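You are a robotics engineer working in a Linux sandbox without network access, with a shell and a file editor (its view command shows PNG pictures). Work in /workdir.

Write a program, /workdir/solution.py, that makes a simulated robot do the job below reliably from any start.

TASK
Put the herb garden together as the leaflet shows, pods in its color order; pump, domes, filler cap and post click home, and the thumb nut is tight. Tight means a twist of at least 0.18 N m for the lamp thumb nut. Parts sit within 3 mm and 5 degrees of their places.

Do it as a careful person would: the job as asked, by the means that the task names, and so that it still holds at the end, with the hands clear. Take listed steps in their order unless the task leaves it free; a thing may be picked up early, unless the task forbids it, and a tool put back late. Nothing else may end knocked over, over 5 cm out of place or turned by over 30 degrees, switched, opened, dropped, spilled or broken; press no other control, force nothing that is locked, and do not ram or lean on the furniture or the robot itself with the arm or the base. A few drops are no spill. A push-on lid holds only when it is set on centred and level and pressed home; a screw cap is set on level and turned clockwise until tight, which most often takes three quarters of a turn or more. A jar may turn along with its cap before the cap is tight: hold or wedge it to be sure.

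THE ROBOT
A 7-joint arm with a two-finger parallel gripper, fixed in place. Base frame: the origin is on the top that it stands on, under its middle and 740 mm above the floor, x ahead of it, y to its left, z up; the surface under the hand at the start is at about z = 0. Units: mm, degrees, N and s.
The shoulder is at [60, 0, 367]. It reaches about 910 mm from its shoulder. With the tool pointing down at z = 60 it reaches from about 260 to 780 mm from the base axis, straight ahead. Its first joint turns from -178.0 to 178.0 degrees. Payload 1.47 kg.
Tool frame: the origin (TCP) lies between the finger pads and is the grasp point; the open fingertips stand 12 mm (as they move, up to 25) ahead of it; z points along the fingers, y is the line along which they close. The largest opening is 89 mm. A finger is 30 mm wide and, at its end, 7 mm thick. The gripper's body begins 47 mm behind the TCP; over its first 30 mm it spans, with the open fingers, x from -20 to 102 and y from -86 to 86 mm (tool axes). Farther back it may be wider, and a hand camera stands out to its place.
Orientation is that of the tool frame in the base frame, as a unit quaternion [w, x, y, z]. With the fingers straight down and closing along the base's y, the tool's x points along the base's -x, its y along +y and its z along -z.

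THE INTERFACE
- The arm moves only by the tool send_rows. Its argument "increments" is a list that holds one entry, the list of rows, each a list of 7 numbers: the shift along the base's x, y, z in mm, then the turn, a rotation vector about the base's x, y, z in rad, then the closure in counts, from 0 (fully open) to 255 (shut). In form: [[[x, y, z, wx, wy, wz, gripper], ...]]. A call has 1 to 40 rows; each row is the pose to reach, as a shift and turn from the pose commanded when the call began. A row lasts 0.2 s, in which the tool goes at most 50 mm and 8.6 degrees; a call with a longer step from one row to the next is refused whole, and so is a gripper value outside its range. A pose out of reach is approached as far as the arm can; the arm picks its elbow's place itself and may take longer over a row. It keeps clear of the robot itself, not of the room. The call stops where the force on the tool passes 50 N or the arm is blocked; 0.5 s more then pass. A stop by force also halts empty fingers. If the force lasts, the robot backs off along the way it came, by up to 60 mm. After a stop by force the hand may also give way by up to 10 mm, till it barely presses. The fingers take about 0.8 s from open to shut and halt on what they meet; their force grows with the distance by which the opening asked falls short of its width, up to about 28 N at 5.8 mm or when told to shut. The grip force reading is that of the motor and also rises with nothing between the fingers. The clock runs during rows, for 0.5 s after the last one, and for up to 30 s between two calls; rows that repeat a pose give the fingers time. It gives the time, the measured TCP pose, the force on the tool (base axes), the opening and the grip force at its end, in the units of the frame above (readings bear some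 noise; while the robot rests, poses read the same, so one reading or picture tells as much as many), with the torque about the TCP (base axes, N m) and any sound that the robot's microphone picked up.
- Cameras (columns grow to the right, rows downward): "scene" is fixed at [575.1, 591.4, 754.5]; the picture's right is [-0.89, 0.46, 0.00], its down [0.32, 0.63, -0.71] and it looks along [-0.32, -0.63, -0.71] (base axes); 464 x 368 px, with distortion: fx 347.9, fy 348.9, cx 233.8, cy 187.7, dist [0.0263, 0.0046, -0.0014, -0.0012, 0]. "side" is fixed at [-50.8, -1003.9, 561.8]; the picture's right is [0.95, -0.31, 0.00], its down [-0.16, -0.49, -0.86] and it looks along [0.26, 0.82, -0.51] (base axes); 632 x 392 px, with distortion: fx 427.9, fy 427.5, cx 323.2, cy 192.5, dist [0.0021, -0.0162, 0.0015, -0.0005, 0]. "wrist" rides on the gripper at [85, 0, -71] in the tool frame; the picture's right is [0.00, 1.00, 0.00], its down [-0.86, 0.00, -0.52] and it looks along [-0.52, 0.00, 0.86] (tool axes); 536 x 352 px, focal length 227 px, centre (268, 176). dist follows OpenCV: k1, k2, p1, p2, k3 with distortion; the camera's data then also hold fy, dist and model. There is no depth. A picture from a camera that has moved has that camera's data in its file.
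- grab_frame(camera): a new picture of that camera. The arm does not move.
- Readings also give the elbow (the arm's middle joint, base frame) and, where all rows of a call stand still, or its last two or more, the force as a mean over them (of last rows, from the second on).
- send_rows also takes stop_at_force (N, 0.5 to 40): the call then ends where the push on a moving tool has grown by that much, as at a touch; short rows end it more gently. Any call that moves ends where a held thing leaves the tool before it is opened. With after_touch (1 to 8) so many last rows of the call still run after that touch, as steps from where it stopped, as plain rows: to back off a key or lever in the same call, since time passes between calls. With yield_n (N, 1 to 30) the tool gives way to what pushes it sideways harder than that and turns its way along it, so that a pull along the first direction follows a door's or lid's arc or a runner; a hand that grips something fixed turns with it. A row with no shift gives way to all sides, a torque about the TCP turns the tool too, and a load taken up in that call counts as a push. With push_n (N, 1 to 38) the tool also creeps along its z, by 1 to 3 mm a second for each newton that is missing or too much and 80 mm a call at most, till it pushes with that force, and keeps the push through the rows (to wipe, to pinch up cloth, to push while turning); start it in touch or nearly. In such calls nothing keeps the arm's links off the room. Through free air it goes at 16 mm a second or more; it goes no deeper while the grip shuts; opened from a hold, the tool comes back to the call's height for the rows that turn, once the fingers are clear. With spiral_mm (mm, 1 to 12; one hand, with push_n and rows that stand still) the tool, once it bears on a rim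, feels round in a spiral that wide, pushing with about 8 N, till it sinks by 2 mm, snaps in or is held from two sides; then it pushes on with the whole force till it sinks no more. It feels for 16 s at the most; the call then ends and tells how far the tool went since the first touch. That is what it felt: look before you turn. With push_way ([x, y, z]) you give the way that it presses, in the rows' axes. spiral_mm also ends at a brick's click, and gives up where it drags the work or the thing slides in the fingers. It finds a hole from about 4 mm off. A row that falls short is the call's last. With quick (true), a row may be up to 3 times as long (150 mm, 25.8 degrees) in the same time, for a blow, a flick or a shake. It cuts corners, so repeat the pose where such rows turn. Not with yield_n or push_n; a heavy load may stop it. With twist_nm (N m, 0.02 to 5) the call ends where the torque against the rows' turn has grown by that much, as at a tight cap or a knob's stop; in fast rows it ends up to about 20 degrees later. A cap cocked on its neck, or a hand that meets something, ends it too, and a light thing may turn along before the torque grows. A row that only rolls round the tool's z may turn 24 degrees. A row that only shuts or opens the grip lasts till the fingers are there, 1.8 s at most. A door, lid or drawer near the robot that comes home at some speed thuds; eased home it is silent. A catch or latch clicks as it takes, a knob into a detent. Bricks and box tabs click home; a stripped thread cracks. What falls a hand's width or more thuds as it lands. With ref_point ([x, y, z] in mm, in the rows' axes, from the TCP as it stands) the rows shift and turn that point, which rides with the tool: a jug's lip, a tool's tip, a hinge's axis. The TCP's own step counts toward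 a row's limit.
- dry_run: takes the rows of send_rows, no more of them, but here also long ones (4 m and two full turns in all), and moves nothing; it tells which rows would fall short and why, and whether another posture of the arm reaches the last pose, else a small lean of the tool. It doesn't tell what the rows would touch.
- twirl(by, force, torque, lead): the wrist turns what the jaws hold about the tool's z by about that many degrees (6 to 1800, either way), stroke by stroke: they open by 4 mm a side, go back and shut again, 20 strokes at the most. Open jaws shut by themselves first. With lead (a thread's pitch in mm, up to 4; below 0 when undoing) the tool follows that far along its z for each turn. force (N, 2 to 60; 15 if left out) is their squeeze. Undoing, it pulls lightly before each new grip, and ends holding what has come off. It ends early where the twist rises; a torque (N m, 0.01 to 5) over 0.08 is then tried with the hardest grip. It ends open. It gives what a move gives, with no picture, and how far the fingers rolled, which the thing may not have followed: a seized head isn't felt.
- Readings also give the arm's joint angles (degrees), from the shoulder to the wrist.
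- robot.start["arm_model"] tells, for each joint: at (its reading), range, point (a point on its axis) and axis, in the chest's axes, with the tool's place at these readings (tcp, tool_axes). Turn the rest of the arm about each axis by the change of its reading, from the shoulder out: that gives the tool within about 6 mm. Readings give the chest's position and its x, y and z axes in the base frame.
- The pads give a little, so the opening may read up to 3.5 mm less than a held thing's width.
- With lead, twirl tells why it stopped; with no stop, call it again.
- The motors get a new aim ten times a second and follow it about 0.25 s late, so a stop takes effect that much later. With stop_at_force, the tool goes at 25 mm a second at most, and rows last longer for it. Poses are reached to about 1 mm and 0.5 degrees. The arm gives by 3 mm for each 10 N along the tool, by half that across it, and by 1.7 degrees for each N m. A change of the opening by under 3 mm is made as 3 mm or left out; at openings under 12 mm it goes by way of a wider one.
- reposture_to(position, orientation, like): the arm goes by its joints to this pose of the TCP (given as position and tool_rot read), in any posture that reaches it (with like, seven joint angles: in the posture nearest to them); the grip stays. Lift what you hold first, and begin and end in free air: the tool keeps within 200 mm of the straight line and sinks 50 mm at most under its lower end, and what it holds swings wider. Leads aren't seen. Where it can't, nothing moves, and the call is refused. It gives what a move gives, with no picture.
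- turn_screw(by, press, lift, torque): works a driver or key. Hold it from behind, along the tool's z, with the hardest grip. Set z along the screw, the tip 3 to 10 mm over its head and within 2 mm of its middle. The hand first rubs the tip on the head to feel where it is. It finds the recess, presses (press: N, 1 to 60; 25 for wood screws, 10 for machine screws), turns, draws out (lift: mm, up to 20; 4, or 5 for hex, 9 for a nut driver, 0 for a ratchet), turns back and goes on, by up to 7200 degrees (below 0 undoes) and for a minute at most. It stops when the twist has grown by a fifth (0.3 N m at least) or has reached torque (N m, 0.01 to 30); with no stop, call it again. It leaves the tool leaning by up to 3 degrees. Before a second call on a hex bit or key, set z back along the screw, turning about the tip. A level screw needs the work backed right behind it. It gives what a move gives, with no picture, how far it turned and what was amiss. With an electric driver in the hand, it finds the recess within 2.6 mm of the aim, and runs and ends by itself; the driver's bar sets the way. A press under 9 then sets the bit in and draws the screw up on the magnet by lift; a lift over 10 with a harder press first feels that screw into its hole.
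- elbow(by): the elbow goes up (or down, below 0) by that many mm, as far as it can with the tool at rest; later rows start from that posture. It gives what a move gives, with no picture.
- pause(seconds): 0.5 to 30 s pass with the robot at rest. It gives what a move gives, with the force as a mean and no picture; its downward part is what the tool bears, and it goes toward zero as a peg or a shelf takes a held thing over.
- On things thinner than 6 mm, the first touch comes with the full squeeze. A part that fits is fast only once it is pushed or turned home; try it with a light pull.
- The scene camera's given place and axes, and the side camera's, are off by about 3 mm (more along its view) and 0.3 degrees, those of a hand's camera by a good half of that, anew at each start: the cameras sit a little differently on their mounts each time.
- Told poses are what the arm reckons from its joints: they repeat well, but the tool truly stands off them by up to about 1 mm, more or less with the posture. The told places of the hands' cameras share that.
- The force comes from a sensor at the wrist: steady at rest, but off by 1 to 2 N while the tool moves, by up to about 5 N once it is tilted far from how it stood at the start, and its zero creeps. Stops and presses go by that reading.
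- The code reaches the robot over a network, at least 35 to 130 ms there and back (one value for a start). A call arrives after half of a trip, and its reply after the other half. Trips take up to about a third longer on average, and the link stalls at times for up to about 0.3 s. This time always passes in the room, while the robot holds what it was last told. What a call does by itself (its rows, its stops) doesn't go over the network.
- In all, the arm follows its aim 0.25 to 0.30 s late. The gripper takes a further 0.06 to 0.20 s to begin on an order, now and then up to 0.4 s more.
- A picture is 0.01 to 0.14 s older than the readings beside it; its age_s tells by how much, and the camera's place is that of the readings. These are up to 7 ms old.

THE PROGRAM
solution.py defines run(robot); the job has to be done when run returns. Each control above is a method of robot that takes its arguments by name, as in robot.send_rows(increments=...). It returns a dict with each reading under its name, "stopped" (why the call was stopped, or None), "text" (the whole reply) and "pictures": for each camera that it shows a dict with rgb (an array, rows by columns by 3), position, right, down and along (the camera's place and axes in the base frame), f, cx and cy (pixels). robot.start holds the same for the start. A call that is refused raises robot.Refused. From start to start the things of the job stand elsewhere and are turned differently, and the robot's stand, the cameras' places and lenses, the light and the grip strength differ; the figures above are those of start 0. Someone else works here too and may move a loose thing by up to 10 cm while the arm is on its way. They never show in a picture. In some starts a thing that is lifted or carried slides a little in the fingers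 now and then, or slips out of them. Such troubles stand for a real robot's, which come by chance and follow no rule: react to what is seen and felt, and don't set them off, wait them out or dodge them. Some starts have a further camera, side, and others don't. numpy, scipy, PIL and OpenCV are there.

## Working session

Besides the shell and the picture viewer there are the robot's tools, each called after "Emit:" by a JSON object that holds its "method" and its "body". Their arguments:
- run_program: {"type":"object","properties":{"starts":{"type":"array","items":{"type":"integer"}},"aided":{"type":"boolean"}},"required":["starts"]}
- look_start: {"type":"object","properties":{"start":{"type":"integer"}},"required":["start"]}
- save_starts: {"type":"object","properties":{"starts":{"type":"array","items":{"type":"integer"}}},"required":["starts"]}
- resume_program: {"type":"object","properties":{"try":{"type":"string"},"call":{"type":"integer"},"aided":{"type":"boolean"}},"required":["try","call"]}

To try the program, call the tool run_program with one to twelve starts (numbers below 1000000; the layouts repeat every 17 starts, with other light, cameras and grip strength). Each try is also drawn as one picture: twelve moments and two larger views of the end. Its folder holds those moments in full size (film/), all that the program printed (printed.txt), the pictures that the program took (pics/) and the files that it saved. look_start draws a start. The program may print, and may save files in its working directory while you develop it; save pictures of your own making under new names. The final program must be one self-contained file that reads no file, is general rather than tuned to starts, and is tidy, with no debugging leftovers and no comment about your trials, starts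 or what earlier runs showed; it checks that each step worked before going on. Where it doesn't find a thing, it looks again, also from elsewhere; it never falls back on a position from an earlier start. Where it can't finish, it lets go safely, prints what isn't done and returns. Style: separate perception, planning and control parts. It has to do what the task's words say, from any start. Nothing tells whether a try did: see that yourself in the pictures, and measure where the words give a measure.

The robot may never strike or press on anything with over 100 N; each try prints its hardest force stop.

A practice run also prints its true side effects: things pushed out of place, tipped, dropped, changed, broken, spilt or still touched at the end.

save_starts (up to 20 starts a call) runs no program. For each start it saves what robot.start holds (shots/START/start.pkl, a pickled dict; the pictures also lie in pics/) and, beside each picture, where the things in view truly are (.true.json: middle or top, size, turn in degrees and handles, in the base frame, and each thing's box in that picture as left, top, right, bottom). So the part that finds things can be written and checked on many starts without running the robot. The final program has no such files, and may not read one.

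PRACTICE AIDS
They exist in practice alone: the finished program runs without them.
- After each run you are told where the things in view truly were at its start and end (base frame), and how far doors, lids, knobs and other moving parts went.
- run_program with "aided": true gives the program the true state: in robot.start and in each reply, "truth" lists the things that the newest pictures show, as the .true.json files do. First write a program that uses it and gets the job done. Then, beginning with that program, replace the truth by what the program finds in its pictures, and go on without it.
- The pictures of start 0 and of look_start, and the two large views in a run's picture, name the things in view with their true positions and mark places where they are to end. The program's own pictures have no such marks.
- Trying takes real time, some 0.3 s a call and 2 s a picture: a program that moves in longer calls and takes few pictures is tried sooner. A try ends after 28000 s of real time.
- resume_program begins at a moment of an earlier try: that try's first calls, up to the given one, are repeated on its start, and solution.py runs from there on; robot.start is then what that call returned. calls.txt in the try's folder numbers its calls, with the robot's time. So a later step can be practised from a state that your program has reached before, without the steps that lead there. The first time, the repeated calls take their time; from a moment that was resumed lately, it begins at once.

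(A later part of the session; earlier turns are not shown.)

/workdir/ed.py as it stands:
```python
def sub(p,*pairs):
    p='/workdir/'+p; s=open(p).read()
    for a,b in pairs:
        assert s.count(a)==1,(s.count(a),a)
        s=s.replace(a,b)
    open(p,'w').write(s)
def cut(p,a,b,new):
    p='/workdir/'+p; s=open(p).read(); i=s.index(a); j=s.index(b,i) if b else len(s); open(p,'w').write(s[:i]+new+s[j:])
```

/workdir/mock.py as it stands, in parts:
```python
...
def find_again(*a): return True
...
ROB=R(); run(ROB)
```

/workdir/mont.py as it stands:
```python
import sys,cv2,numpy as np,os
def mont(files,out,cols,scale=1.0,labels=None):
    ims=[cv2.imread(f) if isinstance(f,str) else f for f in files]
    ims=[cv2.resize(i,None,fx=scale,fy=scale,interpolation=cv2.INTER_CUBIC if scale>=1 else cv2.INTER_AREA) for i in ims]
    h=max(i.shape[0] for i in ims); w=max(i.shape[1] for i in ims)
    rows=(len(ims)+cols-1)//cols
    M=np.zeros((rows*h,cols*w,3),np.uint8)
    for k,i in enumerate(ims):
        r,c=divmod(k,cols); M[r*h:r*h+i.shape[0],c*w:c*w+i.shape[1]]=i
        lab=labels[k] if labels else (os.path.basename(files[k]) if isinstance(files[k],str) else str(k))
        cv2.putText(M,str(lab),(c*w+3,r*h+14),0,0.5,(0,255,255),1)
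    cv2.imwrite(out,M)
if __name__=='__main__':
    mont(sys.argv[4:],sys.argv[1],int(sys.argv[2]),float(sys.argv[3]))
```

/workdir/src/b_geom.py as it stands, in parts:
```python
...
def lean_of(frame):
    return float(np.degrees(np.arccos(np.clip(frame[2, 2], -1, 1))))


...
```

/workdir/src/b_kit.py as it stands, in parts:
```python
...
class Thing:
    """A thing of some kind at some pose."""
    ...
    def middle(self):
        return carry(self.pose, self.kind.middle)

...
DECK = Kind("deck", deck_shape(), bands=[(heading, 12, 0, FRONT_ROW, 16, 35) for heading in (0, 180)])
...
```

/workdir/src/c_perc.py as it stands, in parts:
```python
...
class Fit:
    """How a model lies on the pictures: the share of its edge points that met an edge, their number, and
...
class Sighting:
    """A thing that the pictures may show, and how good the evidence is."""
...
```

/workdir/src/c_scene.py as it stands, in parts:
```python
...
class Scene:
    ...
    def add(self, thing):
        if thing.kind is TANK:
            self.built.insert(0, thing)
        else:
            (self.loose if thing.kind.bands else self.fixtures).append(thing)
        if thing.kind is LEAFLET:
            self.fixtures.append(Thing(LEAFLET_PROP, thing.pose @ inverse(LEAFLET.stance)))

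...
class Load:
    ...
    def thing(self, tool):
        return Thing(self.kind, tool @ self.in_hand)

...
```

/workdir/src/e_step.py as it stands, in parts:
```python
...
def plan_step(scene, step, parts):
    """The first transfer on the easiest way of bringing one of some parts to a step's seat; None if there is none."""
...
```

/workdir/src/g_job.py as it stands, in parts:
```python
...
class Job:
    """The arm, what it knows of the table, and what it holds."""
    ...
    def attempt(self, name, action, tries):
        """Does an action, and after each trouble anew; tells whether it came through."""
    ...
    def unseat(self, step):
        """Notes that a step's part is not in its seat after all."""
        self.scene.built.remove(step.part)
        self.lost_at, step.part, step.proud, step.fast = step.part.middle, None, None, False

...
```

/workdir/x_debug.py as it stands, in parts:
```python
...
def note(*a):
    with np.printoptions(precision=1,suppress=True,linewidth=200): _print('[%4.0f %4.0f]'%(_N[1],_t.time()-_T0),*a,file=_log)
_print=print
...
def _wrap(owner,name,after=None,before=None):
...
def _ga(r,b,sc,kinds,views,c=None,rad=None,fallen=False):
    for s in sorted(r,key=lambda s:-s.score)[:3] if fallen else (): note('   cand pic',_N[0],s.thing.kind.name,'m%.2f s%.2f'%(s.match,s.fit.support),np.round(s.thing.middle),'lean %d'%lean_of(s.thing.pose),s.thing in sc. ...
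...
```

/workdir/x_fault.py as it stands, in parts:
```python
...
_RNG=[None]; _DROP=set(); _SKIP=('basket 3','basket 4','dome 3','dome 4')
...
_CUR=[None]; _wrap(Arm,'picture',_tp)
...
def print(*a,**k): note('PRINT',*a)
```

```bash
cd /workdir && cat src/f_ctrl.py x_debug.py x_fault.py
```

```text
# =============================================================================
# 4. Control
# =============================================================================

class Trouble(Exception):
    """A step went otherwise than planned; the job looks again and tries anew."""


class Dropped(Trouble):
    """The part has left the fingers."""


def counts_for(opening):
    """The gripper's closure for an opening."""
    return float(np.interp(opening, (0, 19.6, 36.4, 88.8), (255, 200, 150, 0)))


def stiffness_at(tool):
    """About how hard (N for each mm) the arm presses down; it is much stiffer near its base."""
    return float(np.clip(3.3 * (420 / np.linalg.norm(tool[:2, 3] - SHOULDER[:2])) ** 2, 2.5, 25))


class Arm:
    """The robot's calls, with the readings of the last one."""

    def __init__(self, robot):
        self.robot, self.mount = robot, Mount()
        self.closure = 0.0
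        self.held_width = None      # the opening at which a part is held
        self.sounds = []
        self._read(robot.start)

    def _read(self, reply):
        w, x, y, z = reply["tool_rot"]
        self.tool = pose(reply["position"], Rotation.from_quat([x, y, z, w]).as_matrix())
        self.joints = np.array(reply["joint angles"])
        self.opening = reply["gripper_width"]
        self.force, self.stopped = np.array(reply["force"]), reply.get("stopped")
        if reply.get("heard"):
            self.sounds.append(str(reply["heard"]))
        if self.held_width is not None and self.opening < self.held_width - 2:
            self.held_width = None
            raise Dropped("the part has left the fingers")

    def _call(self, name, **arguments):
        try:
            reply = getattr(self.robot, name)(**arguments)
        except self.robot.Refused as refusal:
            raise Trouble(f"the robot refused a move ({refusal})") from None
        self._read(reply)

    @property
    def clicked(self):
        return any("snap" in sound or "click" in sound for sound in self.sounds)

    def above(self, tool):
        return self.tool[2, 3] - tool[2, 3]

    def picture(self):
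        return self.robot.grab_frame(camera="wrist")["pictures"]["wrist"], self.tool, self.opening

    def look(self):
        return View(*self.picture(), self.mount)

    def _rows(self, tools, **options):
        back = self.tool[:3, :3].T
        rows = [[*(tool[:3, 3] - self.tool[:3, 3]), *rotvec(tool[:3, :3] @ back), self.closure] for tool in tools]
        self._call("send_rows", increments=[np.array(rows).tolist()], **options)

    def follow(self, tools, **options):
        """Runs through poses, in as many calls as it takes; tells whether the last one was reached."""
        tools, misses = list(tools), 0
        while tools:
            tools[:1] = between(self.tool, tools[0], 48, 8.4)
            turns = np.array([np.linalg.norm(rotvec(tool[:3, :3] @ self.tool[:3, :3].T)) for tool in tools[:40]])
            count = int(np.argmax(np.r_[turns > 2.6, True]))
            self._rows(tools[:count], **options)
            missed = not close(self.tool, tools[count - 1], 6)
            misses += missed
            if self.stopped or misses > 1 or not close(self.tool, tools[count - 1], 20):
                return False
            del tools[:count - missed]
        return True

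    def glide(self, goal, step=20.0):
        """Goes straight to a pose, a step in each row."""
        if not self.follow(between(self.tool, goal, step)):
            raise Trouble(f"a straight move fell short ({self.stopped})")

    def settle(self, goal):
        """Takes out what is left between the tool and a pose nearby."""
        for _ in range(2):
            if not close(self.tool, goal, 0.35):
                self.glide(goal, 10)

    def feel(self, goal, force, step=4.0):
        """Goes straight to a pose, but stops at a touch; tells whether it got there. A stop counts as a touch
        once it has come twice at one place."""
        step = min(step, max(16 / stiffness_at(goal), 1.0))
        for _ in range(4):
            before = self.tool
            if self.follow(between(self.tool, goal, step), stop_at_force=force):
                return True
            if close(self.tool, goal, 1) or close(self.tool, before, 1.5):
                break
            step = min(step, 2.0) if close(self.tool, goal, 30) else step
        return close(self.tool, goal, 1)

    def shift(self, by, step=8.0):
        """Moves by an offset, whatever the tool is bearing on."""
        self._rows(between(self.tool, shifted(self.tool, by), step))

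    def lean_on(self, force, **options):
        """Keeps a light push straight down for a moment."""
        self._rows([self.tool] * 8, push_n=force, push_way=[0, 0, -1], **options)

    def feel_round(self, unladen):
        """Feels round in a spiral for the hole that the held part has just missed."""
        self.lean_on(9, spiral_mm=5)
        bearing = self.force[2] - unladen[2]
        if bearing > 3:
            self.shift((bearing - 1.5) / stiffness_at(self.tool) * UP)

    def bear_down(self, force, depth, unladen):
        """Presses straight down in small steps, giving way sideways, until it has reached a force or a depth or
        something clicks; then it takes the push off again."""
        start, asked = self.tool[:3, 3], np.zeros(3)
        for _ in range(24):
            push, moved = self.force - unladen, self.tool[:3, 3] - start
            if self.clicked or push[2] > force - 1.5 or moved[2] < -depth:
                break
            step = np.r_[0.1 * push[:2] - 0.5 * moved[:2], -min(7, force - push[2]) / stiffness_at(self.tool)]
            self.shift(step)
            asked += step
            if self.stopped:
                return
        if asked.any():
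            self.shift(self.tool[:3, 3] - start - asked)

    def swing(self, joints):
        """Goes straight by the joints to a posture; where that is refused, rows trace the tool's way."""
        goal = forward(joints)[3]
        x, y, z, w = Rotation.from_matrix(goal[:3, :3]).as_quat().tolist()
        try:
            self._read(self.robot.reposture_to(position=goal[:3, 3].tolist(), orientation=[w, x, y, z],
                                               like=joints.tolist()))
        except self.robot.Refused:
            tools = [self.tool, *(forward(angles)[3] for angles in joint_line(self.joints, joints))]
            self.follow([tool for a, b in zip(tools, tools[1:]) for tool in between(a, b, 40, 8)])
        if self.stopped or not close(self.tool, goal, 8):
            raise Trouble(f"the arm fell short of its way ({self.stopped})")

    def set_jaws(self, opening):
        self.held_width = None
        closure = 0.0 if opening >= FULL_OPENING else counts_for(opening)
        if closure != self.closure:
            self.closure = closure
            self._rows([self.tool])

    def grasp(self, width, opening=0.0):
        """Shuts the jaws toward an opening, on something of that width."""
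        self.set_jaws(opening)
        if not width - 4.5 < self.opening < width + 3.5:
            raise Trouble(f"the jaws shut to {self.opening:.0f} mm instead of {width:.0f} mm")
        self.held_width = self.opening

    def twirl(self, degrees, torque, lead):
        """Turns what is between the jaws along its thread; tells whether the twist has risen to the torque."""
        self.held_width = None
        self._call("twirl", by=degrees, torque=torque, lead=lead)
        self.closure = counts_for(self.opening)
        return "twist" in str(self.stopped)
import pickle,time as _t
_log=open('log.txt','w',buffering=1); _T0=_t.time(); _N=[0,0.0]
def note(*a):
    with np.printoptions(precision=1,suppress=True,linewidth=200): _print('[%4.0f %4.0f]'%(_N[1],_t.time()-_T0),*a,file=_log)
_print=print
def print(*a,**k):
    _print(*a,**k)
    if 'file' not in k: note('PRINT',*a)
def _wrap(owner,name,after=None,before=None):
    f=getattr(owner,name) if owner else globals()[name]
    def g(*a,**k):
        b=before(*a,**k) if before else None
        r=f(*a,**k)
        try:
            if after: after(r,b,*a,**k)
        except Exception as e: note('LOGERR',name,repr(e))
        return r
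    setattr(owner,name,g) if owner else globals().__setitem__(name,g)
_TRUTH=[None]; _LAST=[None]; _FS=[]
def _rd(self,reply):
    _N[1]=reply['time']; _LAST[0]=reply; _FS.append(np.round(reply['force']).astype(int).tolist())
    if reply.get('heard') or (reply.get('stopped') and 'as was asked' not in reply['stopped']): note('   reply',reply.get('heard'),reply.get('stopped'),'w',reply['gripper_width'],np.round(reply['joint angles']) if 'blocked' in str(reply.get('stopped')) else '')
_wrap(Arm,'_read',before=_rd)
_TR=[]
def _pic(r,b,self): _N[0]+=1; _TR.append(('pic',_N[0],self.tool,self.opening,[(t.kind.name,t.pose) for t in (_J[0].scene.things if _J[0].scene else [])],_J[0].load and (_J[0].load.kind.name,_J[0].load.in_hand),self.mount.error,self.mount.balance,_TRUTH[0])); pickle.dump(_TR,open('trace.pkl','wb'))
def _picture(self):
    r=self.robot.grab_frame(camera='wrist'); _TRUTH[0]=r.get('truth'); return r['pictures']['wrist'],self.tool,self.opening
Arm.picture=_picture
_wrap(Arm,'picture',_pic)
_J=[None]
_wrap(Job,'__init__',lambda r,b,self,robot:_J.__setitem__(0,self))
def _st(self): return 'z%.1f F%s w%.1f %s'%(self.tool[2,3],np.round(self.force),self.opening,(self.stopped or '')[16:34])
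_wrap(Arm,'feel',lambda r,b,self,goal,*a,**k:note('  feel',r,'off',np.round(self.tool[:3,3]-goal[:3,3],1),_st(self)))
_wrap(Arm,'lean_on',lambda r,b,self,f,*a,**k:note('  push',f,k,'moved',np.round(self.tool[:3,3]-b,1),_st(self)),lambda self,*a,**k:self.tool[:3,3].copy())
_wrap(Arm,'grasp',lambda r,b,self,*a:note('  grasp',_st(self)))
_wrap(Arm,'twirl',lambda r,b,self,*a:note('  twirl',_st(self),np.round(self.joints),_LAST[0].get('fingers rolled'),_LAST[0].get('torque')))
_wrap(Arm,'swing',lambda r,b,self,j:np.abs(self.joints-j).max()>6 and note('  swing off',np.round(self.joints-j)))
def _sa(r,b,scene,thing,views,*a): note('  sight pic',_N[0],thing.kind.name,'m%.2f s%.2f n%d'%(r.match,r.fit.support,r.fit.count),'d',np.round(r.thing.middle-thing.middle,1)[:2],'%.1f'%wrap(yaw_of(r.thing.pose)-yaw_of(thing.pose)))
_wrap(None,'sight_again',_sa)
_AL=[None]
_wrap(None,'align',lambda r,b,things,*a:len(_AL)<2 and _AL.append(r))
def _mb(sc,base,*a): del _AL[1:]; return (sc.built[0].pose,base.pose)
_wrap(None,'measure_garden',lambda r,b,sc,base,p,*a:note('  garden pic',_N[0],r,'s%.2f n%d'%(_AL[1].support,_AL[1].count),'tank',np.round(carry(sc.built[0].pose@inverse(b[0]),p)-p,1)[:2],'%.1f'%wrap(yaw_of(sc.built[0].pose)-yaw_of(b[0])),'base',np.round(carry(base.pose@inverse(b[1]),p)-p,1)[:2]),_mb)
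def _fo(r,b,self,view):
    d=view.tool@self.in_hand; e=view.tool@self.gripped
    note('  slide',np.round(d[:3,3]-e[:3,3],1),np.round(np.degrees(rotvec(d[:3,:3]@e[:3,:3].T)),1),'s%.2f n%d'%(_AL[1].support,_AL[1].count))
_wrap(Load,'follow',_fo,lambda *a:_AL.__delitem__(slice(1,None)))
_wrap(None,'plan_step',lambda r,b,sc,step:note('plan',step.name,r and ('%.1f tilt %d at'%(r.strain,round(180-lean_of(r.grip.frame))),np.round(r.part.middle[:2]).tolist(),'' if r.target.is_seat else 'stage lean %d'%lean_of(r.target.pose),'lean %d'%lean_of(r.part.pose))))
def _sv(r,b,self):
    sc=self.scene; note('survey',_N[0],'pics lack',[k.name for k in sc.lacking()],[s.name for s in self.steps[6:10]],'mount',np.round(self.arm.mount.error,2).tolist())
    pickle.dump((sc.outline,[(t.kind.name,t.pose) for t in sc.things if t.kind in KIT]),open('scene.pkl','wb'))
_wrap(Job,'survey',_sv)
_wrap(Job,'press',before=lambda self,step:note(' press',step.name))
_wrap(Job,'look_for',lambda r,b,self,k:note(' looked; lack',[k.name for k in self.scene.lacking()]),lambda self,k:note(' look_for',k.name,self.lost_at))
_wrap(Arm,'bear_down',lambda r,b,self,f,*a:note('  bear',f,'k%.1f'%stiffness_at(self.tool),'moved',np.round(self.tool[:3,3]-b,1),str(_FS).replace(' ','')),lambda self,*a:(_FS.clear(),self.tool[:3,3].copy())[1])
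_wrap(None,'find_again',lambda r,b,sc,g,*a:note('  find_again',g[0].kind.name,r,np.round(g[0].middle-b,1)),lambda sc,g,*a:g[0].middle)
def _ga(r,b,sc,kinds,views,c=None,rad=None,fallen=False):
    for s in sorted(r,key=lambda s:-s.score)[:3] if fallen else (): note('   cand pic',_N[0],s.thing.kind.name,'m%.2f s%.2f'%(s.match,s.fit.support),np.round(s.thing.middle),'lean %d'%lean_of(s.thing.pose),s.thing in sc.loose)
_wrap(None,'gather',_ga)
_wrap(Job,'touch_top',lambda r,b,self,step,*a:note('  top %.1f'%r,step.fast))
class _Robot:
    def __init__(s,r): s.r=r
    def __getattr__(s,n):
        f=getattr(s.r,n)
        if n!='reposture_to': return f
        def g(**k):
            try: return f(**k)
            except s.r.Refused as e: note('   refused',str(e)[:160],np.round(_J[0].arm.joints),np.round(k['like'])); raise
        return g
_run=run
def run(robot):
    import traceback
    try: _run(_Robot(robot))
    except Exception: note('CRASH',traceback.format_exc()); _print('CRASH')
# practice only: lets parts fall in mid-carry
_RNG=[None]; _DROP=set(); _SKIP=('basket 3','basket 4','dome 3','dome 4')
_app=Job.approach
def _approach(self,stop):
    arm=self.arm
    if self.load and _DROP:
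        _DROP.clear(); u=_RNG[0].random()
        st=route(arm.joints,stop.way_in[-1],self.hand,[*self.scene.things,OVER_PARTS])
        if st:
            tools=[forward(q)[3] for a,b in zip([arm.joints,*st],st) for q in joint_line(a,b)]
            n=int(u*len(tools))+1; passed=np.cumsum([len(joint_line(a,b)) for a,b in zip([arm.joints,*st],st)])
            k=int((passed<max(n-8,0)).sum())
            for q in st[:k]: arm.swing(q)
            rest=[arm.tool]+tools[(passed[k-1] if k else 0):n]
            rest=[t for a,b in zip(rest,rest[1:]) for t in between(a,b,45,8)] or [arm.tool]
            if len(rest)>6: arm.follow(rest[:-6]); rest=rest[-6:]
            w,c=arm.held_width,arm.closure; arm.held_width=None; back=arm.tool[:3,:3].T; rest[:1]=between(arm.tool,rest[0],48,8.4)
            rows=[[*(t[:3,3]-arm.tool[:3,3]),*rotvec(t[:3,:3]@back),counts_for(w+12) if i>=len(rest)-3 else c] for i,t in enumerate(rest)]
            arm._call('send_rows',increments=[np.array(rows).tolist()]); note('FAULT',self.load.kind.name,np.round(arm.tool[:3,3]),'u%.1f'%u)
            arm.closure=counts_for(w+12); arm._rows([arm.tool]); raise Dropped('the part has left the fingers')
    return _app(self,stop)
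Job.approach=_approach
def _tp(r,b,self):
    k=_CUR[0]; key={'green pod':'basil','purple pod':'chive','yellow pod':'dill','red pod':'thyme'}.get(k.name,k.name.split()[-1]) if k else '?'
    for t in _TRUTH[0] or ():
        if key in t['name'] and (t.get('tilt',0)>4): note('    truth pic',_N[0],t['name'],t['centre'],'tilt',t.get('tilt'),'yaw',t['yaw'])
_CUR=[None]; _wrap(Arm,'picture',_tp)
def _run(robot):
    job=Job(robot); _RNG[0]=np.random.default_rng(int(np.sum(robot.start.get('pictures',{'wrist':{'rgb':1}})['wrist']['rgb'])))
    job.attempt('survey',job.survey,3); res=[]
    for step in job.steps:
        if step.name in _SKIP or any(b.part is None for b in step.bases): continue
        if step.kind not in _NODROP: _DROP.add(1)
        _CUR[0]=step.kind; t0=_N[1]
        ok=job.attempt(step.name,functools.partial(job.advance,step),6); note('RESULT',step.name,ok,round(_N[1]-t0))
        if not ok:
            res.append(step.name); job.attempt('standing down',job.stand_down,3); job.lost_at=None
            if step.part: job.unseat(step); job.lost_at=None
    _print('failed:',res)
_NODROP=(DECK,)
def print(*a,**k): note('PRINT',*a)
```

```bash
cd /workdir && cat mock.py p1.py p2.py dbg.py s1.py
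```

```text
"""kinematic mock: python3 mock.py layout [fault ...]; fault = drop:kind:rest | proud:kind | block:kind | jam"""
import sys,os,pickle,glob
os.makedirs('/tmp/mk',exist_ok=True); os.chdir('/tmp/mk')
exec(''.join(open(f).read() for f in sorted(glob.glob('/workdir/src/*.py'))))
KINDS={k.name:k for k in KIT}
def scene_of(n):
    outline,things=pickle.load(open(f'/workdir/sc/{n%17}.pkl','rb')); sc=Scene(outline)
    for name,p in things: sc.add(Thing(KINDS[name],p))
    return sc
F=[f.replace('_',' ').split(':') for f in sys.argv[2:]]; TRUE=scene_of(int(sys.argv[1]))
def fault(a,k=None):
    for f in F:
        if f[0]==a and (k is None or f[1]==k.name): F.remove(f); return f
class R:
    class Refused(Exception): pass
    def __init__(s):
        s.tool=tool_pose((400,-100,330),90); s.w=88.8; s.c=0; s.held=None; s.t=0; s.parts=TRUE.loose; s.turns=0; s.fast=[]; s.start=s.rep()
    def rep(s,stopped=None,heard=None,f=0):
        x,y,z,w=Rotation.from_matrix(s.tool[:3,:3]).as_quat(); j=easiest_posture(s.tool)[1]; s.j=j if j is not None else s.j; s.t+=1
        if s.held: s.held[0].pose=s.tool@s.held[1]
        return {'time':s.t,'tool_rot':[w,x,y,z],'position':s.tool[:3,3].tolist(),'joint angles':s.j,'gripper_width':s.w,'force':[0,0,f],'stopped':stopped,'heard':heard}
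    def step(s): return next(st for st in J.steps if not st.done and st.name not in globals().get('_SKIP',()))
    def floor(s):
        if s.held:
            p=Thing(s.held[0].kind,s.tool@s.held[1]); t=s.step().target.pose
            low=p.pose[2,3]-t[2,3]-(10 if p.kind is NUT else 1.4*(p.kind in CLICKING)) if apart(p.pose,t)<5 else carry(p.pose,p.kind.skin)[:,2].min()
            return s.tool[2,3]-low+(20 if getattr(s,'blocked',0) and apart(p.pose,t)<5 else 0)
        for p in s.parts:
            tip=carry(s.tool,(0,0,fingertip(s.w)))
            if s.w<15 and p.kind is s.step().kind and p.kind in CROWNS and np.linalg.norm(tip[:2]-p.pose[:2,3])<20: return s.tool[2,3]-(tip[2]-abs(s.tool[2,0])*14-p.pose[2,3]-CROWNS[p.kind][1])
        return -1e9
    def send_rows(s,increments,stop_at_force=None,**k):
        rows=np.array(increments[0]); assert 1<=len(rows)<=40; T=s.tool; c=rows[-1,6]
        d=np.diff(np.vstack([np.zeros(6),rows[:,:6]]),axis=0); assert np.linalg.norm(d[:,:3],axis=1).max()<=50 and np.degrees(np.linalg.norm(d[:,3:],axis=1)).max()<12
        if c!=s.c:
            s.c=c; s.w=float(np.interp(c,(0,150,200,255),(88.8,36.4,19.6,0)))
            if s.held and s.w>s.held[2]:
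                if fault('proud',s.held[0].kind): s.held[0].pose=raised(s.held[0].pose,8)
                if s.tool[2,3]>100 and apart(s.held[0].pose,s.step().target.pose)>8 and carry(s.held[0].pose,s.held[0].kind.skin)[:,2].min()>20: p=s.held[0]; p.pose=free_spots(TRUE,p,p.kind.rests[p.kind is GAUGE or p.kind is POST])[1].pose
                s.held=None; s.blocked=0
            elif c in (255,counts_for(42)):
                for p in s.parts:
                    if p.kind is s.step().kind and p.distance(np.array([carry(s.tool,(0,0,z)) for z in (5,10,15,20)])).min()<9 and s.tool[2,3]<carry(p.pose,p.kind.skin)[:,2].max()+20: s.w=G[0].width-1; s.held=(p,inverse(s.tool)@p.pose,s.w); s.blocked=fault('block',p.kind)
        fl=s.floor(); s.tool=pose(T[:3,3]+rows[-1,:3],cv2.Rodrigues(rows[-1,3:6])[0]@T[:3,:3])
        if s.held and rows[-1,2]>50:
            f=fault('drop',s.held[0].kind)
            if f: p=s.held[0]; p.pose=free_spots(TRUE,p,p.kind.rests[int(f[2])])[1].pose; s.held=None; s.w=0; return s.rep('held thing left')
        if s.tool[2,3]<fl-1e-6:
            s.tool[2,3]=fl
            if stop_at_force: return s.rep('the force changed by as much as was asked')
            st=s.step()
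            if st.kind in CLICKING and not getattr(s,'blocked',0) and (not s.held or st.kind is not DOME): return s.rep(None,'snap')
            return s.rep(f=50)
        return s.rep()
    def reposture_to(s,position,orientation,like): s.tool=forward(np.array(like))[3]; return s.rep()
    def grab_frame(s,camera): return {'pictures':{'wrist':None}}
    def twirl(s,by,torque,lead):
        p=s.held[0] if s.held else next(p for p in s.parts if p.kind is NUT); s.held=None; s.w=44; s.c=counts_for(44); s.turns=max(0,s.turns+by)
        p.pose=raised(s.step().target.pose,max(0,10-s.turns/180))
        return s.rep('twist rose' if s.turns>=1800 or fault('jam') else 'no room' if fault('room') else None)
class View:
    def __init__(s,pic,tool,opening,mount): s.tool=tool
def sight_again(scene,thing,views,shift=4):
    ok=any(p.kind is thing.kind and np.linalg.norm(p.middle-thing.middle)<5 for p in ROB.parts); return Sighting(Thing(thing.kind,thing.pose),ok*1.,Fit(ok*1.,50))
def align(*a): return Fit(1,50)
def likeness_of(*a): return None
Load.follow=lambda s,v:None
def read_table(scene,views,*a,**k):
    for p in ROB.parts:
        if scene.lacking([p.kind]) and not any(t.kind is p.kind and np.linalg.norm(p.middle-t.middle)<15 for t in scene.things): scene.add(Thing(p.kind,p.pose))
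def find_again(*a): return True
def _survey(self):
    global J; J=self; self.scene=scene_of(int(sys.argv[1])); self.steps=leaflet_steps(self.scene.first(TANK),POD_COLOURS)
Job.survey=_survey
G=[None]; _tk=Job.take
def _take(self,t,**k): G[0]=t.grip; return _tk(self,t,**k)
Job.take=_take
exec(open('/workdir/x_debug.py').read().replace("_log=open('log.txt'","_log=open('log%s.txt'%sys.argv[1]").replace("; pickle.dump(_TR,open('trace.pkl','wb'))",""))
if fault('fault'): exec(open('/workdir/x_fault.py').read())
ROB=R(); run(ROB)
exec(open('/workdir/pd.py').read())
for n in map(int,sys.argv[1:]):
    sc=scene_of(n); out=[]; t0=time.time(); J=easiest_posture(tool_pose((400,0,350),90))[1]; LIT=[Thing(TABLE,upright(0,0,66))]
    for step in leaflet_steps(sc.built[0],POD_COLOURS):
        kind=step.kind
        if not sc.all_of(kind):
            step.part=Thing(kind,step.target.pose); sc.built.append(step.part); out.append(kind.name[:4]+':none'); continue
        for k in range(3):
            t1=time.time(); best=plan_step(sc,step,sc.loose_of(kind))
            if best is None: out.append(kind.name[:4]+':FAIL'); bp=[p for p in sc.loose if p.kind is kind][0]; break
            bp=best.part; t2=time.time(); put=plan_put(sc.without(bp),kind,best.grip,best.target)
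            r1=route(J,best.pick.way_in[-1],Hand(best.grip.wide),sc.things+LIT)
            if not r1: print("NR",J,easiest_posture(best.pick.way_in[-1]),forward(J)[3][:3,3],best.pick.way_in[-1][:3,3],to_polar(forward(J)[3],J[6]),to_polar(best.pick.way_in[-1],easiest_posture(best.pick.way_in[-1])[1][6]),Hand(best.grip.wide).gaps(forward(J)[3],sc.things+LIT,25).min(),Hand(best.grip.wide).gaps(best.pick.way_in[-1],sc.things+LIT,25).min())
            J1=easiest_posture(best.pick.way_out[-1])[1]
            r2=route(J1,put.way_in[-1],Hand(best.grip.width,kind,inverse(best.grip.frame)),[t for t in sc.things if t is not bp]+LIT)
            J=easiest_posture(put.way_out[-1])[1]; st=not best.target.is_seat
            if best.strain>1.5 or st or not r1 or not r2 or time.time()-t1>8:
              out.append('%s%s:%.1f/%d%s%s'%(kind.name[:4],'(stage)' if st else '',best.strain,round(180-lean_of(best.grip.frame)),'' if r1 else ' NOROUTE1','' if r2 else ' NOROUTE2')+('' if time.time()-t1<8 else '[%d+%ds]'%(t2-t1,time.time()-t2)))
            if not st: break
            bp.pose=best.target.pose
        sc.loose.remove(bp); bp.pose=step.target.pose; sc.built.append(bp); step.part=bp
        if kind in CROWNS:
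            pr=plan_touch(sc,step)
            if not pr or pr.strain>1.5 or lean_of(pr.tool)<179: out.append('press-%s:%s'%(kind.name[:4],pr and '%.1f/%d'%(pr.strain,round(180-lean_of(pr.tool)))))
    print(n,round(time.time()-t0),' '.join(out),flush=True)
exec(open('/workdir/pd.py').read())
n=int(sys.argv[1]); rng=np.random.default_rng(n)
sc=scene_of(n); steps=leaflet_steps(sc.first(TANK),POD_COLOURS); seen=set()
for s in steps:
    part=next(p for p in sc.loose if p.kind is s.kind); key=s.kind.name.split()[-1]
    if key not in seen:
        seen.add(key); others=[p for p in sc.loose if p.kind is s.kind and p is not part]
        for r,rest in list(enumerate(s.kind.rests))[1:]:
            for k in range(2):
                rs=sc.without(part); rs.loose=[p for p in rs.loose if p not in others]
                while True:
                    u=rng.random(); c=part.middle*u+s.target.pose[:3,3]*(1-u)+rng.normal(0,50,3); c[2]=0
                    t=Thing(s.kind,upright(*c,rng.random()*360)@rest)
                    if sc.on_table(c[None],30)[0] and min(gap(t,o,5) for o in rs.blinds)>1: break
                rs.loose.append(t); out=[]; t0=time.time()
                for _ in range(4):
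                    tr=plan_step(rs,s)
                    if tr is None: out.append('NONE gap %.0f'%min(gap(t,o,60) for o in rs.without(t).blinds)); break
                    out.append('%.1f/%d'%(tr.strain,round(180-lean_of(tr.grip.frame))))
                    if tr.target.is_seat: break
                    t.pose=tr.target.pose
                print(n,s.kind.name,r,np.round(c[:2]),out,'%.0fs'%(time.time()-t0),flush=True)
    sc.loose.remove(part); s.part=Thing(s.kind,s.target.pose); sc.built.append(s.part)
exec(open('/workdir/pd.py').read())
def state(run,k,name):
    """scene at picture k with the steps before `name` built in as far as the trace shows"""
    T=Tr(run); outline,_=pickle.load(open(T.d+'/scene.pkl','rb')); sc=Scene(outline)
    th=[t for t in T.things(k) if t.kind in KIT]; tank=[t for t in th if t.kind is TANK][0]; sc.add(tank)
    steps=leaflet_steps(tank,POD_COLOURS)
    for s in steps:
        if s.base.part is None: continue
        for t in th:
            if t.kind is s.kind and np.linalg.norm(t.pose[:3,3]-s.target.pose[:3,3])<5 and t not in sc.built: s.part=t; sc.built.append(t); break
    for t in th:
        if t not in sc.built: sc.add(t)
    return T,sc,[s for s in steps if s.name==name][0]
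def why(sc,part,tilts=ALL_TILTS):
    rest=sc.without(part); out=[]
    for g in grips_of(part.kind,tilts,True):
        p=plan_pick(rest,part,g)
        if p: out.append((round(p.strain+g.drawback,1),round(180-lean_of(g.frame)),g.width,round(180-lean_of(p.tool))))
    print(' near',[(t.kind.name,round(gap(part,t,60))) for t in rest.things if gap(part,t,60)<60]); print(' picks',len(out),sorted(out)[:8])
exec(open('/workdir/pd.py').read())
KEY={'green pod':'basil','purple pod':'chive','yellow pod':'dill','red pod':'thyme'}
D=pickle.load(open('drops.pkl','rb')); ims=[]; tag=sys.argv[1]
for n,(run,name,k,at) in enumerate(D):
    if not any(a==str(n) or (not a.isdigit() and a in name) for a in sys.argv[2:]): continue
    T=Tr(run); sc=scene_at(T,k); kind=KINDS[name]; views=[T.view(k-1),T.view(k)]; t0=time.time()
    S=Seeker(sc,kind,views).sightings(at,270,3); txt=''
    tr=[t for j in (k-1,k) for t in T.tr[j][8] or () if KEY.get(name,name.split()[-1]) in t['name']]
    for s in S[:2]:
        txt+=' | m%.2f s%.2f %s l%d'%(s.match,s.fit.support,np.round(s.thing.middle).astype(int).tolist(),lean_of(s.thing.pose))
        if s is S[0] and tr:
            t=min(tr,key=lambda t:np.linalg.norm(t['centre']-s.thing.middle)); txt+=' (d%.0f l%d)'%(np.linalg.norm(t['centre']-s.thing.middle),t['tilt'])
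    print(n,run[-2:],name[:6],'%ds'%(time.time()-t0),txt,flush=True)
    for v in views if S else ():
        im=draw(v,[S[0].thing],sc.blinds,size=190); cv2.putText(im,str(n),(2,12),0,0.45,(0,255,255)); ims.append(im)
sheet(ims,8,f'v/{tag}.png')
```

```bash
cd /workdir && cat ed.py pd.py && python3 - <<'E'
from ed import *
sub('x_debug.py',("lambda r,b,sc,step:note('plan'","lambda r,b,sc,step,parts:parts and note('plan'"))
cut('x_debug.py',"def _ga(","_wrap(Job,'touch_top'","""def _ga(r,b,self,c,rad,n):
    for s in r[:3]: note('   cand pic',_N[0],len(self.clues),'views',s.thing.kind.name,'m%.2f s%.2f'%(s.match,s.fit.support),np.round(s.thing.middle),'lean %d'%lean_of(s.thing.pose))
    _SK.append((_N[0],len(self.clues),self.kind.name,c,rad,[(s.match,s.fit.support,s.thing.pose) for s in r])); pickle.dump(_SK,open('seek.pkl','wb'))
_SK=[]
_wrap(Seeker,'sightings',_ga)
""")
sub('mock.py',("def find_again(*a): return True","""def find_again(*a): return True
def look_in_holder(*a): pass
class Seeker:
    def __init__(s,scene,kind,views): s.scene,s.kind,s.clues=scene,kind,views
    def sightings(s,c,rad,n):
        return [Sighting(Thing(p.kind,p.pose),.6,Fit(.6,50)) for p in ROB.parts if p.kind is s.kind and np.linalg.norm(p.middle[:2]-np.array(c)[:2])<rad and not any(t.kind is p.kind and np.linalg.norm(p.middle-t.middle)<15 for t in s.scene.things)]"""))
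sub('p2.py',("plan_step(rs,s)","plan_step(rs,s,[t])"))
E
sed -n 55,64p x_debug.py; (timeout 500 python3 mock.py 3 drop:pump:1 drop:dome:2 proud:filler_cap > /tmp/m3.out 2>&1 &) ; timeout 500 python3 mock.py 9 fault; cat /tmp/m3.out; tail -5 /tmp/mk/log3.txt; grep RESULT /tmp/mk/log9.txt; grep -A12 CRASH /tmp/mk/log9.txt
```

```text
def sub(p,*pairs):
    p='/workdir/'+p; s=open(p).read()
    for a,b in pairs:
        assert s.count(a)==1,(s.count(a),a)
        s=s.replace(a,b)
    open(p,'w').write(s)
def cut(p,a,b,new):
    p='/workdir/'+p; s=open(p).read(); i=s.index(a); j=s.index(b,i) if b else len(s); open(p,'w').write(s[:i]+new+s[j:])
"""dev helpers for the real perception"""
import json,glob,os,time,sys
for f in [os.path.basename(f)[:-3] for f in sorted(glob.glob('/workdir/src/*.py'))]: exec(compile(open(f'/workdir/src/{f}.py').read(),f'/workdir/src/{f}.py','exec'))
from mont import mont
np.set_printoptions(precision=2,suppress=True,linewidth=170)
CAMERA0=pose([85,0,-71],np.array([[0,1,0],[-.8562,0,-.5167],[-.5167,0,.8562]]).T)
def load(f,mount,opening=88.8):
    d=json.load(open(f[:-4]+'.json')); d['rgb']=cv2.imread(f)[:,:,::-1].copy()
    T=pose(d['position'],Rotation.from_matrix(np.c_[d['right'],d['down'],d['along']]).as_matrix())
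    v=View(d,T@inverse(CAMERA0),opening,mount); v.file=f; return v
def V(run,n,mount,opening=88.8): return load(glob.glob(f'/workdir/runs/{run:03d}_*/pics/{n:03d}_wrist.png')[0],mount,opening)
def survey(n,mount):
    d0=glob.glob(f'/workdir/runs/00[78]_start{n}')[0]; d=(glob.glob(f'/workdir/runs/018_start{n}')+[d0])[0]
    mount.balance_on_wood([{'rgb':cv2.imread(f)[:,:,::-1]} for f in sorted(glob.glob(d+'/pics/*wrist.png'))[1:]])
    return [load(f,mount) for f in sorted(glob.glob(d+'/pics/*wrist.png'))[1:]],json.load(open(d0+'/truth.json'))
def draw(view,things,others=(),size=None,scale=1.0):
    im=(view.rgb[:,:,::-1]*255).astype(np.uint8); E=[Edges(view,t,[*things,*others]) for t in things]
    px=np.vstack([e.pixels for e in E]+[np.zeros((0,2))]); x0=y0=0
    w=nearest_marks(E,0.6)[1] if len(px) else []
    if size and len(px):
        x0,y0=np.maximum(px.min(0)-8,0).astype(int); x1,y1=(px.max(0)+8).astype(int); im=im[y0:y1,x0:x1]; scale=size/max(im.shape[:2])
    elif size: return np.zeros((10,10,3),np.uint8)
    im=cv2.resize(im,None,fx=scale,fy=scale,interpolation=cv2.INTER_CUBIC)
    for p,k in zip(px,w): cv2.circle(im,tuple(np.round(((p-(x0,y0)+.5)*scale-.5)*16).astype(int)),18,(0,255,0) if k>.4 else (0,0,255),-1,cv2.LINE_AA,4)
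    return im
NAMES={'tank':TANK,'deck':DECK,'lamp':LAMP,'pump':PUMP,'basket':BASKET,'dome':DOME,'gauge':GAUGE,'basil':PODS['green'],'chive':PODS['purple'],'dill':PODS['yellow'],'thyme':PODS['red']}
def truth_of(T,kind): return [t for t in T if any(k in t['name'] and v is kind for k,v in NAMES.items())]
def ortho(views,z=0,res=3.0,lim=1000):
    line=np.arange(-lim,lim,res); X,Y=np.meshgrid(line,line[::-1]); P=np.stack([X,Y,0*X+z],-1)
    best=np.full(X.shape,1e9); out=np.zeros(X.shape+(3,),np.uint8)
    for v in views:
        i=v.index(P); d=np.where(v.open[i]&((P-v.eye)@v.camera[:3,2]>0),np.linalg.norm(P-v.eye,axis=-1),1e9); m=d<best
        out[m]=(v.rgb[i][...,::-1]*255).astype(np.uint8)[m]; best=np.minimum(best,d)
    return out,lambda p:(int((p[0]+lim)/res),int((lim-p[1])/res))
ST=Thing(STAND,np.eye(4))
def from_truth(T,k):
    t=truth_of(T,k)[0]; return Thing(k,upright(*t['centre'][:2],0,t['yaw'])@pose((-k.middle[0],-k.middle[1],0)))
def calibrated(n):
    m=Mount(); views,T=survey(n,m); th=[from_truth(T,k) for k in (TANK,DECK,LAMP)]
    for t in th: align([t],views,[ST,*th],level_frame(t),level_doubt(t,3,1))
    calibrate(m,th,views,[ST,*th]); return m,views,T,th
def rectify(v,frame,x0,x1,y0,y1,s):
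    X,Y=np.meshgrid(np.arange(x0,x1,1/s),np.arange(y1,y0,-1/s)); P=carry(frame,np.stack([X,Y,0*X],-1))
    return (np.clip(v.sample(v.rgb,v.project(P)),0,1)[...,::-1]*255*v.shows(P)[...,None]).astype(np.uint8)
import pickle
KINDS={k.name:k for k in KIT}
def scene_of(n):
    outline,things=pickle.load(open(f'/workdir/sc/{n%17}.pkl','rb')); sc=Scene(outline)
    for name,p in things: sc.add(Thing(KINDS[name],p))
    return sc
def topmap(sc,extra=(),res=2.6,size=520):
    im=np.full((size,size,3),255,np.uint8); f=lambda p:(int(size/2-(p[1])/res*1.0),int(size*0.62-p[0]/res))
    cv2.polylines(im,[np.array([f(p) for p in sc.outline])],True,(0,120,200))
    for r in (215,720): cv2.circle(im,f((60,0)),int(r/res),(200,200,200))
    for t in [*sc.things,*extra]:
        if t.kind in (TABLE,WALL): continue
        col=(0,0,255) if t in extra else (150,150,150) if t in sc.fixtures else (0,0,0)
        P=carry(t.pose,t.kind.skin)
        for p in P[P[:,2]<400]: cv2.circle(im,f(p),0,col)
        if t.kind.bands: cv2.putText(im,t.kind.name[:3],f(t.middle+(10,-22,0)),0,0.35,(255,0,0))
    return im
ALLK={k.name:k for k in [*KIT,TABLE,STAND,WALL,LEAFLET_PROP]}
class Tr:
    """trace of a run: Tr('020_start26').view(k), .things(k)"""
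    def __init__(s,run):
        s.d=glob.glob(f'/workdir/runs/{run}')[0]; s.tr={t[1]:t for t in pickle.load(open(s.d+'/trace.pkl','rb'))}
        s.files=sorted(glob.glob(s.d+'/pics/*_wrist.png'),key=lambda f:int(os.path.basename(f).split('_')[0]))[1:]
    def view(s,k):
        t=s.tr[k]; m=Mount(); last=s.tr[max(s.tr)]; m.error,m.balance=last[6].copy(),last[7]
        f=s.files[k-1]; d=json.load(open(f[:-4]+'.json')); d['rgb']=cv2.imread(f)[:,:,::-1].copy()
        return View(d,t[2],t[3],m)
    def things(s,k): return [Thing(ALLK[n],p) for n,p in s.tr[min(k,max(s.tr))][4]]
    def held(s,k): t=s.tr[k]; return [Thing(ALLK[t[5][0]],t[2]@t[5][1])] if t[5] else []
    def show(s,k,after=1,scale=1.0):
        v=s.view(k); th=[t for t in s.things(k+after) if t.kind in KIT]+s.held(k)
        im=draw(v,[t for t in th if np.linalg.norm(t.middle-v.eye)<450],th,scale=scale); cv2.putText(im,str(k),(5,20),0,0.7,(0,255,255)); return im
def sheet(ims,cols,f='v/s.png'):
    h=max(i.shape[0] for i in ims); w=max(i.shape[1] for i in ims); out=np.zeros((h*((len(ims)+cols-1)//cols),w*cols,3),np.uint8)
    for n,i in enumerate(ims): out[n//cols*h:n//cols*h+i.shape[0],n%cols*w:n%cols*w+i.shape[1]]=i
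    cv2.imwrite('/workdir/'+f,out)
def scene_at(T,k):
    outline,_=pickle.load(open(T.d+'/scene.pkl','rb')); sc=Scene(outline)
    for t in T.things(k):
        if t.kind in KIT: sc.add(t)
    return sc
_wrap(Arm,'bear_down',lambda r,b,self,f,*a:note('  bear',f,'k%.1f'%stiffness_at(self.tool),'moved',np.round(self.tool[:3,3]-b,1),str(_FS).replace(' ','')),lambda self,*a:(_FS.clear(),self.tool[:3,3].copy())[1])
_wrap(None,'find_again',lambda r,b,sc,g,*a:note('  find_again',g[0].kind.name,r,np.round(g[0].middle-b,1)),lambda sc,g,*a:g[0].middle)
def _ga(r,b,self,c,rad,n):
    for s in r[:3]: note('   cand pic',_N[0],len(self.clues),'views',s.thing.kind.name,'m%.2f s%.2f'%(s.match,s.fit.support),np.round(s.thing.middle),'lean %d'%lean_of(s.thing.pose))
    _SK.append((_N[0],len(self.clues),self.kind.name,c,rad,[(s.match,s.fit.support,s.thing.pose) for s in r])); pickle.dump(_SK,open('seek.pkl','wb'))
_SK=[]
_wrap(Seeker,'sightings',_ga)
_wrap(Job,'touch_top',lambda r,b,self,step,*a:note('  top %.1f'%r,step.fast))
class _Robot:
    def __init__(s,r): s.r=r
failed: ['dome 1', 'dome 2', 'gauge', 'filler cap', 'post']
[ 195   36]  look_for dome [ 63.9 376.9 103.5]
[ 199   37]   garden pic 55 True s1.00 n50 tank [ 0. -0.] 0.0 base [ 0. -0.]
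[ 199   37]    cand pic 55 3 views dome m0.60 s0.60 [184. 372.  18.] lean 180
[ 202   37]    cand pic 58 6 views dome m0.60 s0.60 [184. 372.  18.] lean 180
[ 202   37]  looked; lack []
[  42    2] RESULT pump True 41
[  62    4] RESULT deck True 20
[ 110    8] RESULT basket 1 True 48
[ 140   10] RESULT basket 2 True 30
[ 190   14] RESULT green pod True 50
[ 219   16] RESULT purple pod True 29
[ 300   23] RESULT dome 1 False 81
[ 388   32] RESULT dome 2 False 85
[ 472   47] RESULT gauge False 81
[ 554   53] RESULT filler cap False 82
[ 624   58] RESULT post False 67
```

```bash
cd /workdir && sleep 20; cat /tmp/m3.out; grep -n "PRINT\|FAULT" /tmp/mk/log3.txt | head -20; awk '/RESULT purple/,/RESULT dome 1/' /tmp/mk/log9.txt | head -50
```

```text
7:[   7    1] PRINT pump: the part has left the fingers
125:[ 195   36] PRINT dome 1: the part has left the fingers
[ 219   16] RESULT purple pod True 29
[ 219   17] plan dome 1 ('0.1 tilt 0 at', [470.0, 168.0], '', 'lean 0')
[ 222   17]   sight pic 88 dome m1.00 s1.00 n50 d [0. 0.] 0.0
[ 224   17]   feel True off [0. 0. 0.] z29.1 F[0 0 0] w63.0 
[ 225   17] PRINT dome 1: the jaws shut to 42 mm instead of 47 mm
[ 228   17]  look_for dome [470.  168.4  18.5]
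[ 232   17]   garden pic 91 True s1.00 n50 tank [0. 0.] 0.0 base [0. 0.]
[ 232   17]    cand pic 91 3 views dome m0.60 s0.60 [470. 168.  18.] lean 0
[ 235   18]    cand pic 94 6 views dome m0.60 s0.60 [470. 168.  18.] lean 0
[ 235   18]  looked; lack []
[ 235   18] plan dome 1 ('0.1 tilt 0 at', [470.0, 168.0], '', 'lean 0')
[ 237   18]   sight pic 95 dome m1.00 s1.00 n50 d [0. 0.] 0.0
[ 239   18]   feel True off [0. 0. 0.] z29.1 F[0 0 0] w63.0 
[ 240   18] PRINT dome 1: the jaws shut to 42 mm instead of 47 mm
[ 243   18]  look_for dome [470.  168.4  18.5]
[ 247   19]   garden pic 98 True s1.00 n50 tank [0. 0.] 0.0 base [0. 0.]
[ 247   19]    cand pic 98 3 views dome m0.60 s0.60 [470. 168.  18.] lean 0
[ 250   19]    cand pic 101 6 views dome m0.60 s0.60 [470. 168.  18.] lean 0
[ 250   19]  looked; lack []
[ 250   19] plan dome 1 ('0.1 tilt 0 at', [470.0, 168.0], '', 'lean 0')
[ 252   19]   sight pic 102 dome m1.00 s1.00 n50 d [0. 0.] 0.0
[ 254   19]   feel True off [0. 0. 0.] z29.1 F[0 0 0] w63.0 
[ 255   19] PRINT dome 1: the jaws shut to 42 mm instead of 47 mm
[ 258   19]  look_for dome [470.  168.4  18.5]
[ 262   20]   garden pic 105 True s1.00 n50 tank [0. 0.] 0.0 base [0. 0.]
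[ 262   20]    cand pic 105 3 views dome m0.60 s0.60 [470. 168.  18.] lean 0
[ 265   20]    cand pic 108 6 views dome m0.60 s0.60 [470. 168.  18.] lean 0
[ 265   20]  looked; lack []
[ 265   21] plan dome 1 ('0.1 tilt 0 at', [470.0, 168.0], '', 'lean 0')
[ 267   21]   sight pic 109 dome m1.00 s1.00 n50 d [0. 0.] 0.0
[ 269   21]   feel True off [0. 0. 0.] z29.1 F[0 0 0] w63.0 
[ 270   21] PRINT dome 1: the jaws shut to 42 mm instead of 47 mm
[ 273   21]  look_for dome [470.  168.4  18.5]
[ 277   21]   garden pic 112 True s1.00 n50 tank [0. 0.] 0.0 base [0. 0.]
[ 277   21]    cand pic 112 3 views dome m0.60 s0.60 [470. 168.  18.] lean 0
[ 280   21]    cand pic 115 6 views dome m0.60 s0.60 [470. 168.  18.] lean 0
[ 280   21]  looked; lack []
[ 280   22] plan dome 1 ('0.1 tilt 0 at', [470.0, 168.0], '', 'lean 0')
[ 282   22]   sight pic 116 dome m1.00 s1.00 n50 d [0. 0.] 0.0
[ 284   22]   feel True off [0. 0. 0.] z29.1 F[0 0 0] w63.0 
[ 285   22] PRINT dome 1: the jaws shut to 42 mm instead of 47 mm
[ 288   22]  look_for dome [470.  168.4  18.5]
[ 292   22]   garden pic 119 True s1.00 n50 tank [0. 0.] 0.0 base [0. 0.]
[ 292   22]    cand pic 119 3 views dome m0.60 s0.60 [470. 168.  18.] lean 0
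[ 295   22]    cand pic 122 6 views dome m0.60 s0.60 [470. 168.  18.] lean 0
[ 295   22]  looked; lack []
[ 295   23] plan dome 1 ('0.1 tilt 0 at', [470.0, 168.0], '', 'lean 0')
[ 297   23]   sight pic 123 dome m1.00 s1.00 n50 d [0. 0.] 0.0
[ 299   23]   feel True off [0. 0. 0.] z29.1 F[0 0 0] w63.0 
[ 300   23] PRINT dome 1: the jaws shut to 42 mm instead of 47 mm
```

```bash
cd /workdir && python3 - <<'E'
from ed import *
sub('mock.py',("def step(s): return next(st for st in J.steps if not st.done and st.name not in globals().get('_SKIP',()))","def step(s): return globals().get('_STEP',[None])[0] or next(st for st in J.steps if not st.done)"))
cut('x_fault.py',"def _run(robot):","def print(","""_STEP=[None]
_PLANS=[('pump','deck','basket 1','green pod','dome 1'),('pump','deck','gauge','filler cap'),('post','lamp','thumb nut')]
def _run(robot):
    job=Job(robot); seed=int(np.sum(robot.start.get('pictures',{'wrist':{'rgb':1}})['wrist']['rgb'])); _RNG[0]=np.random.default_rng(seed)
    job.attempt('survey',job.survey,3); res=[]; plan=_PLANS[_WHICH[seed%len(_WHICH)]]
    for step in job.steps:
        if step.name not in plan or any(b.part is None for b in step.bases): continue
        if step.kind not in _NODROP and not (plan is _PLANS[1] and step.kind is DECK): _DROP.add(1)
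        _CUR[0]=step.kind; _STEP[0]=step; t0=_N[1]
        ok=job.attempt(step.name,functools.partial(job.advance,step),6); note('RESULT',step.name,ok,round(_N[1]-t0))
        if not ok:
            res.append(step.name); job.attempt('standing down',job.stand_down,3); job.lost_at=None
            if step.part: job.unseat(step); job.lost_at=None
    _print('failed:',res)
_NODROP=(); _WHICH=(0,1,2)
""")
E
sed -i "s/; _SKIP=('basket 3','basket 4','dome 3','dome 4')//" x_fault.py
cat /tmp/m3.out; tail -3 /tmp/mk/log3.txt
(timeout 560 python3 p1.py 0 1 2 3 4 5 6 7 > a.log 2>&1 &) ; timeout 560 python3 p1.py 8 9 10 11 12 13 14 15 16 > b.log 2>&1; cat a.log b.log
```

```text
[ 339   92]    reply snap None w 0.0 
[ 340   92]   bear 40.0 k4.5 moved [0.  0.  1.6] [[0,0,0],[0,0,0]]
[ 341   92]   top 4.5 True
0 126 pump(stage):1.2/12[45+0s] pump:2.8/12 deck:2.3/22 bask:1.6/22[8+0s] gree:1.6/22 dome:1.3/22[12+0s] press-dome:0.7/22 dome:1.2/22[8+0s] press-dome:1.0/12 press-dome:0.5/12 gaug:2.2/32[10+0s] lamp:2.0/0
1 34 bask:2.8/32 gree(stage):2.7/32 yell:1.9/22 lamp:2.0/12
2 37 pump(stage):2.1/32 red :1.6/22 thum(stage):2.6/32
3 46 press-dome:0.6/12
4 64 pump(stage):0.6/12[16+0s] pump:1.5/0 deck:1.7/22 red :1.9/22 press-dome:0.6/12 lamp:2.7/12
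5 30 deck:1.5/0 bask:1.9/22 purp:2.4/22 fill:2.0/22
8 46 pump:2.0/0 bask:2.7/22 yell:2.5/22
9 24 bask:2.0/22
10 36 yell(stage):1.9/32 lamp:2.0/0 thum(stage):1.1/12
11 47 pump(stage):0.8/12[14+0s] deck:none lamp:2.0/12 thum(stage):1.1/22
12 37 dome:1.1/12[9+0s] press-dome:0.7/12 gaug:none post:none thum(stage):0.7/12
13 34 deck:3.1/22 gaug:none press-fill:0.7/12 post:none
14 26 bask:2.1/22 gree:1.9/22 gaug:none post:none
15 41 gree(stage):1.9/32
16 54 pump:2.5/12 deck:2.9/22 bask:1.9/12 press-dome:0.5/12 press-dome:0.5/12 lamp:2.5/12
```

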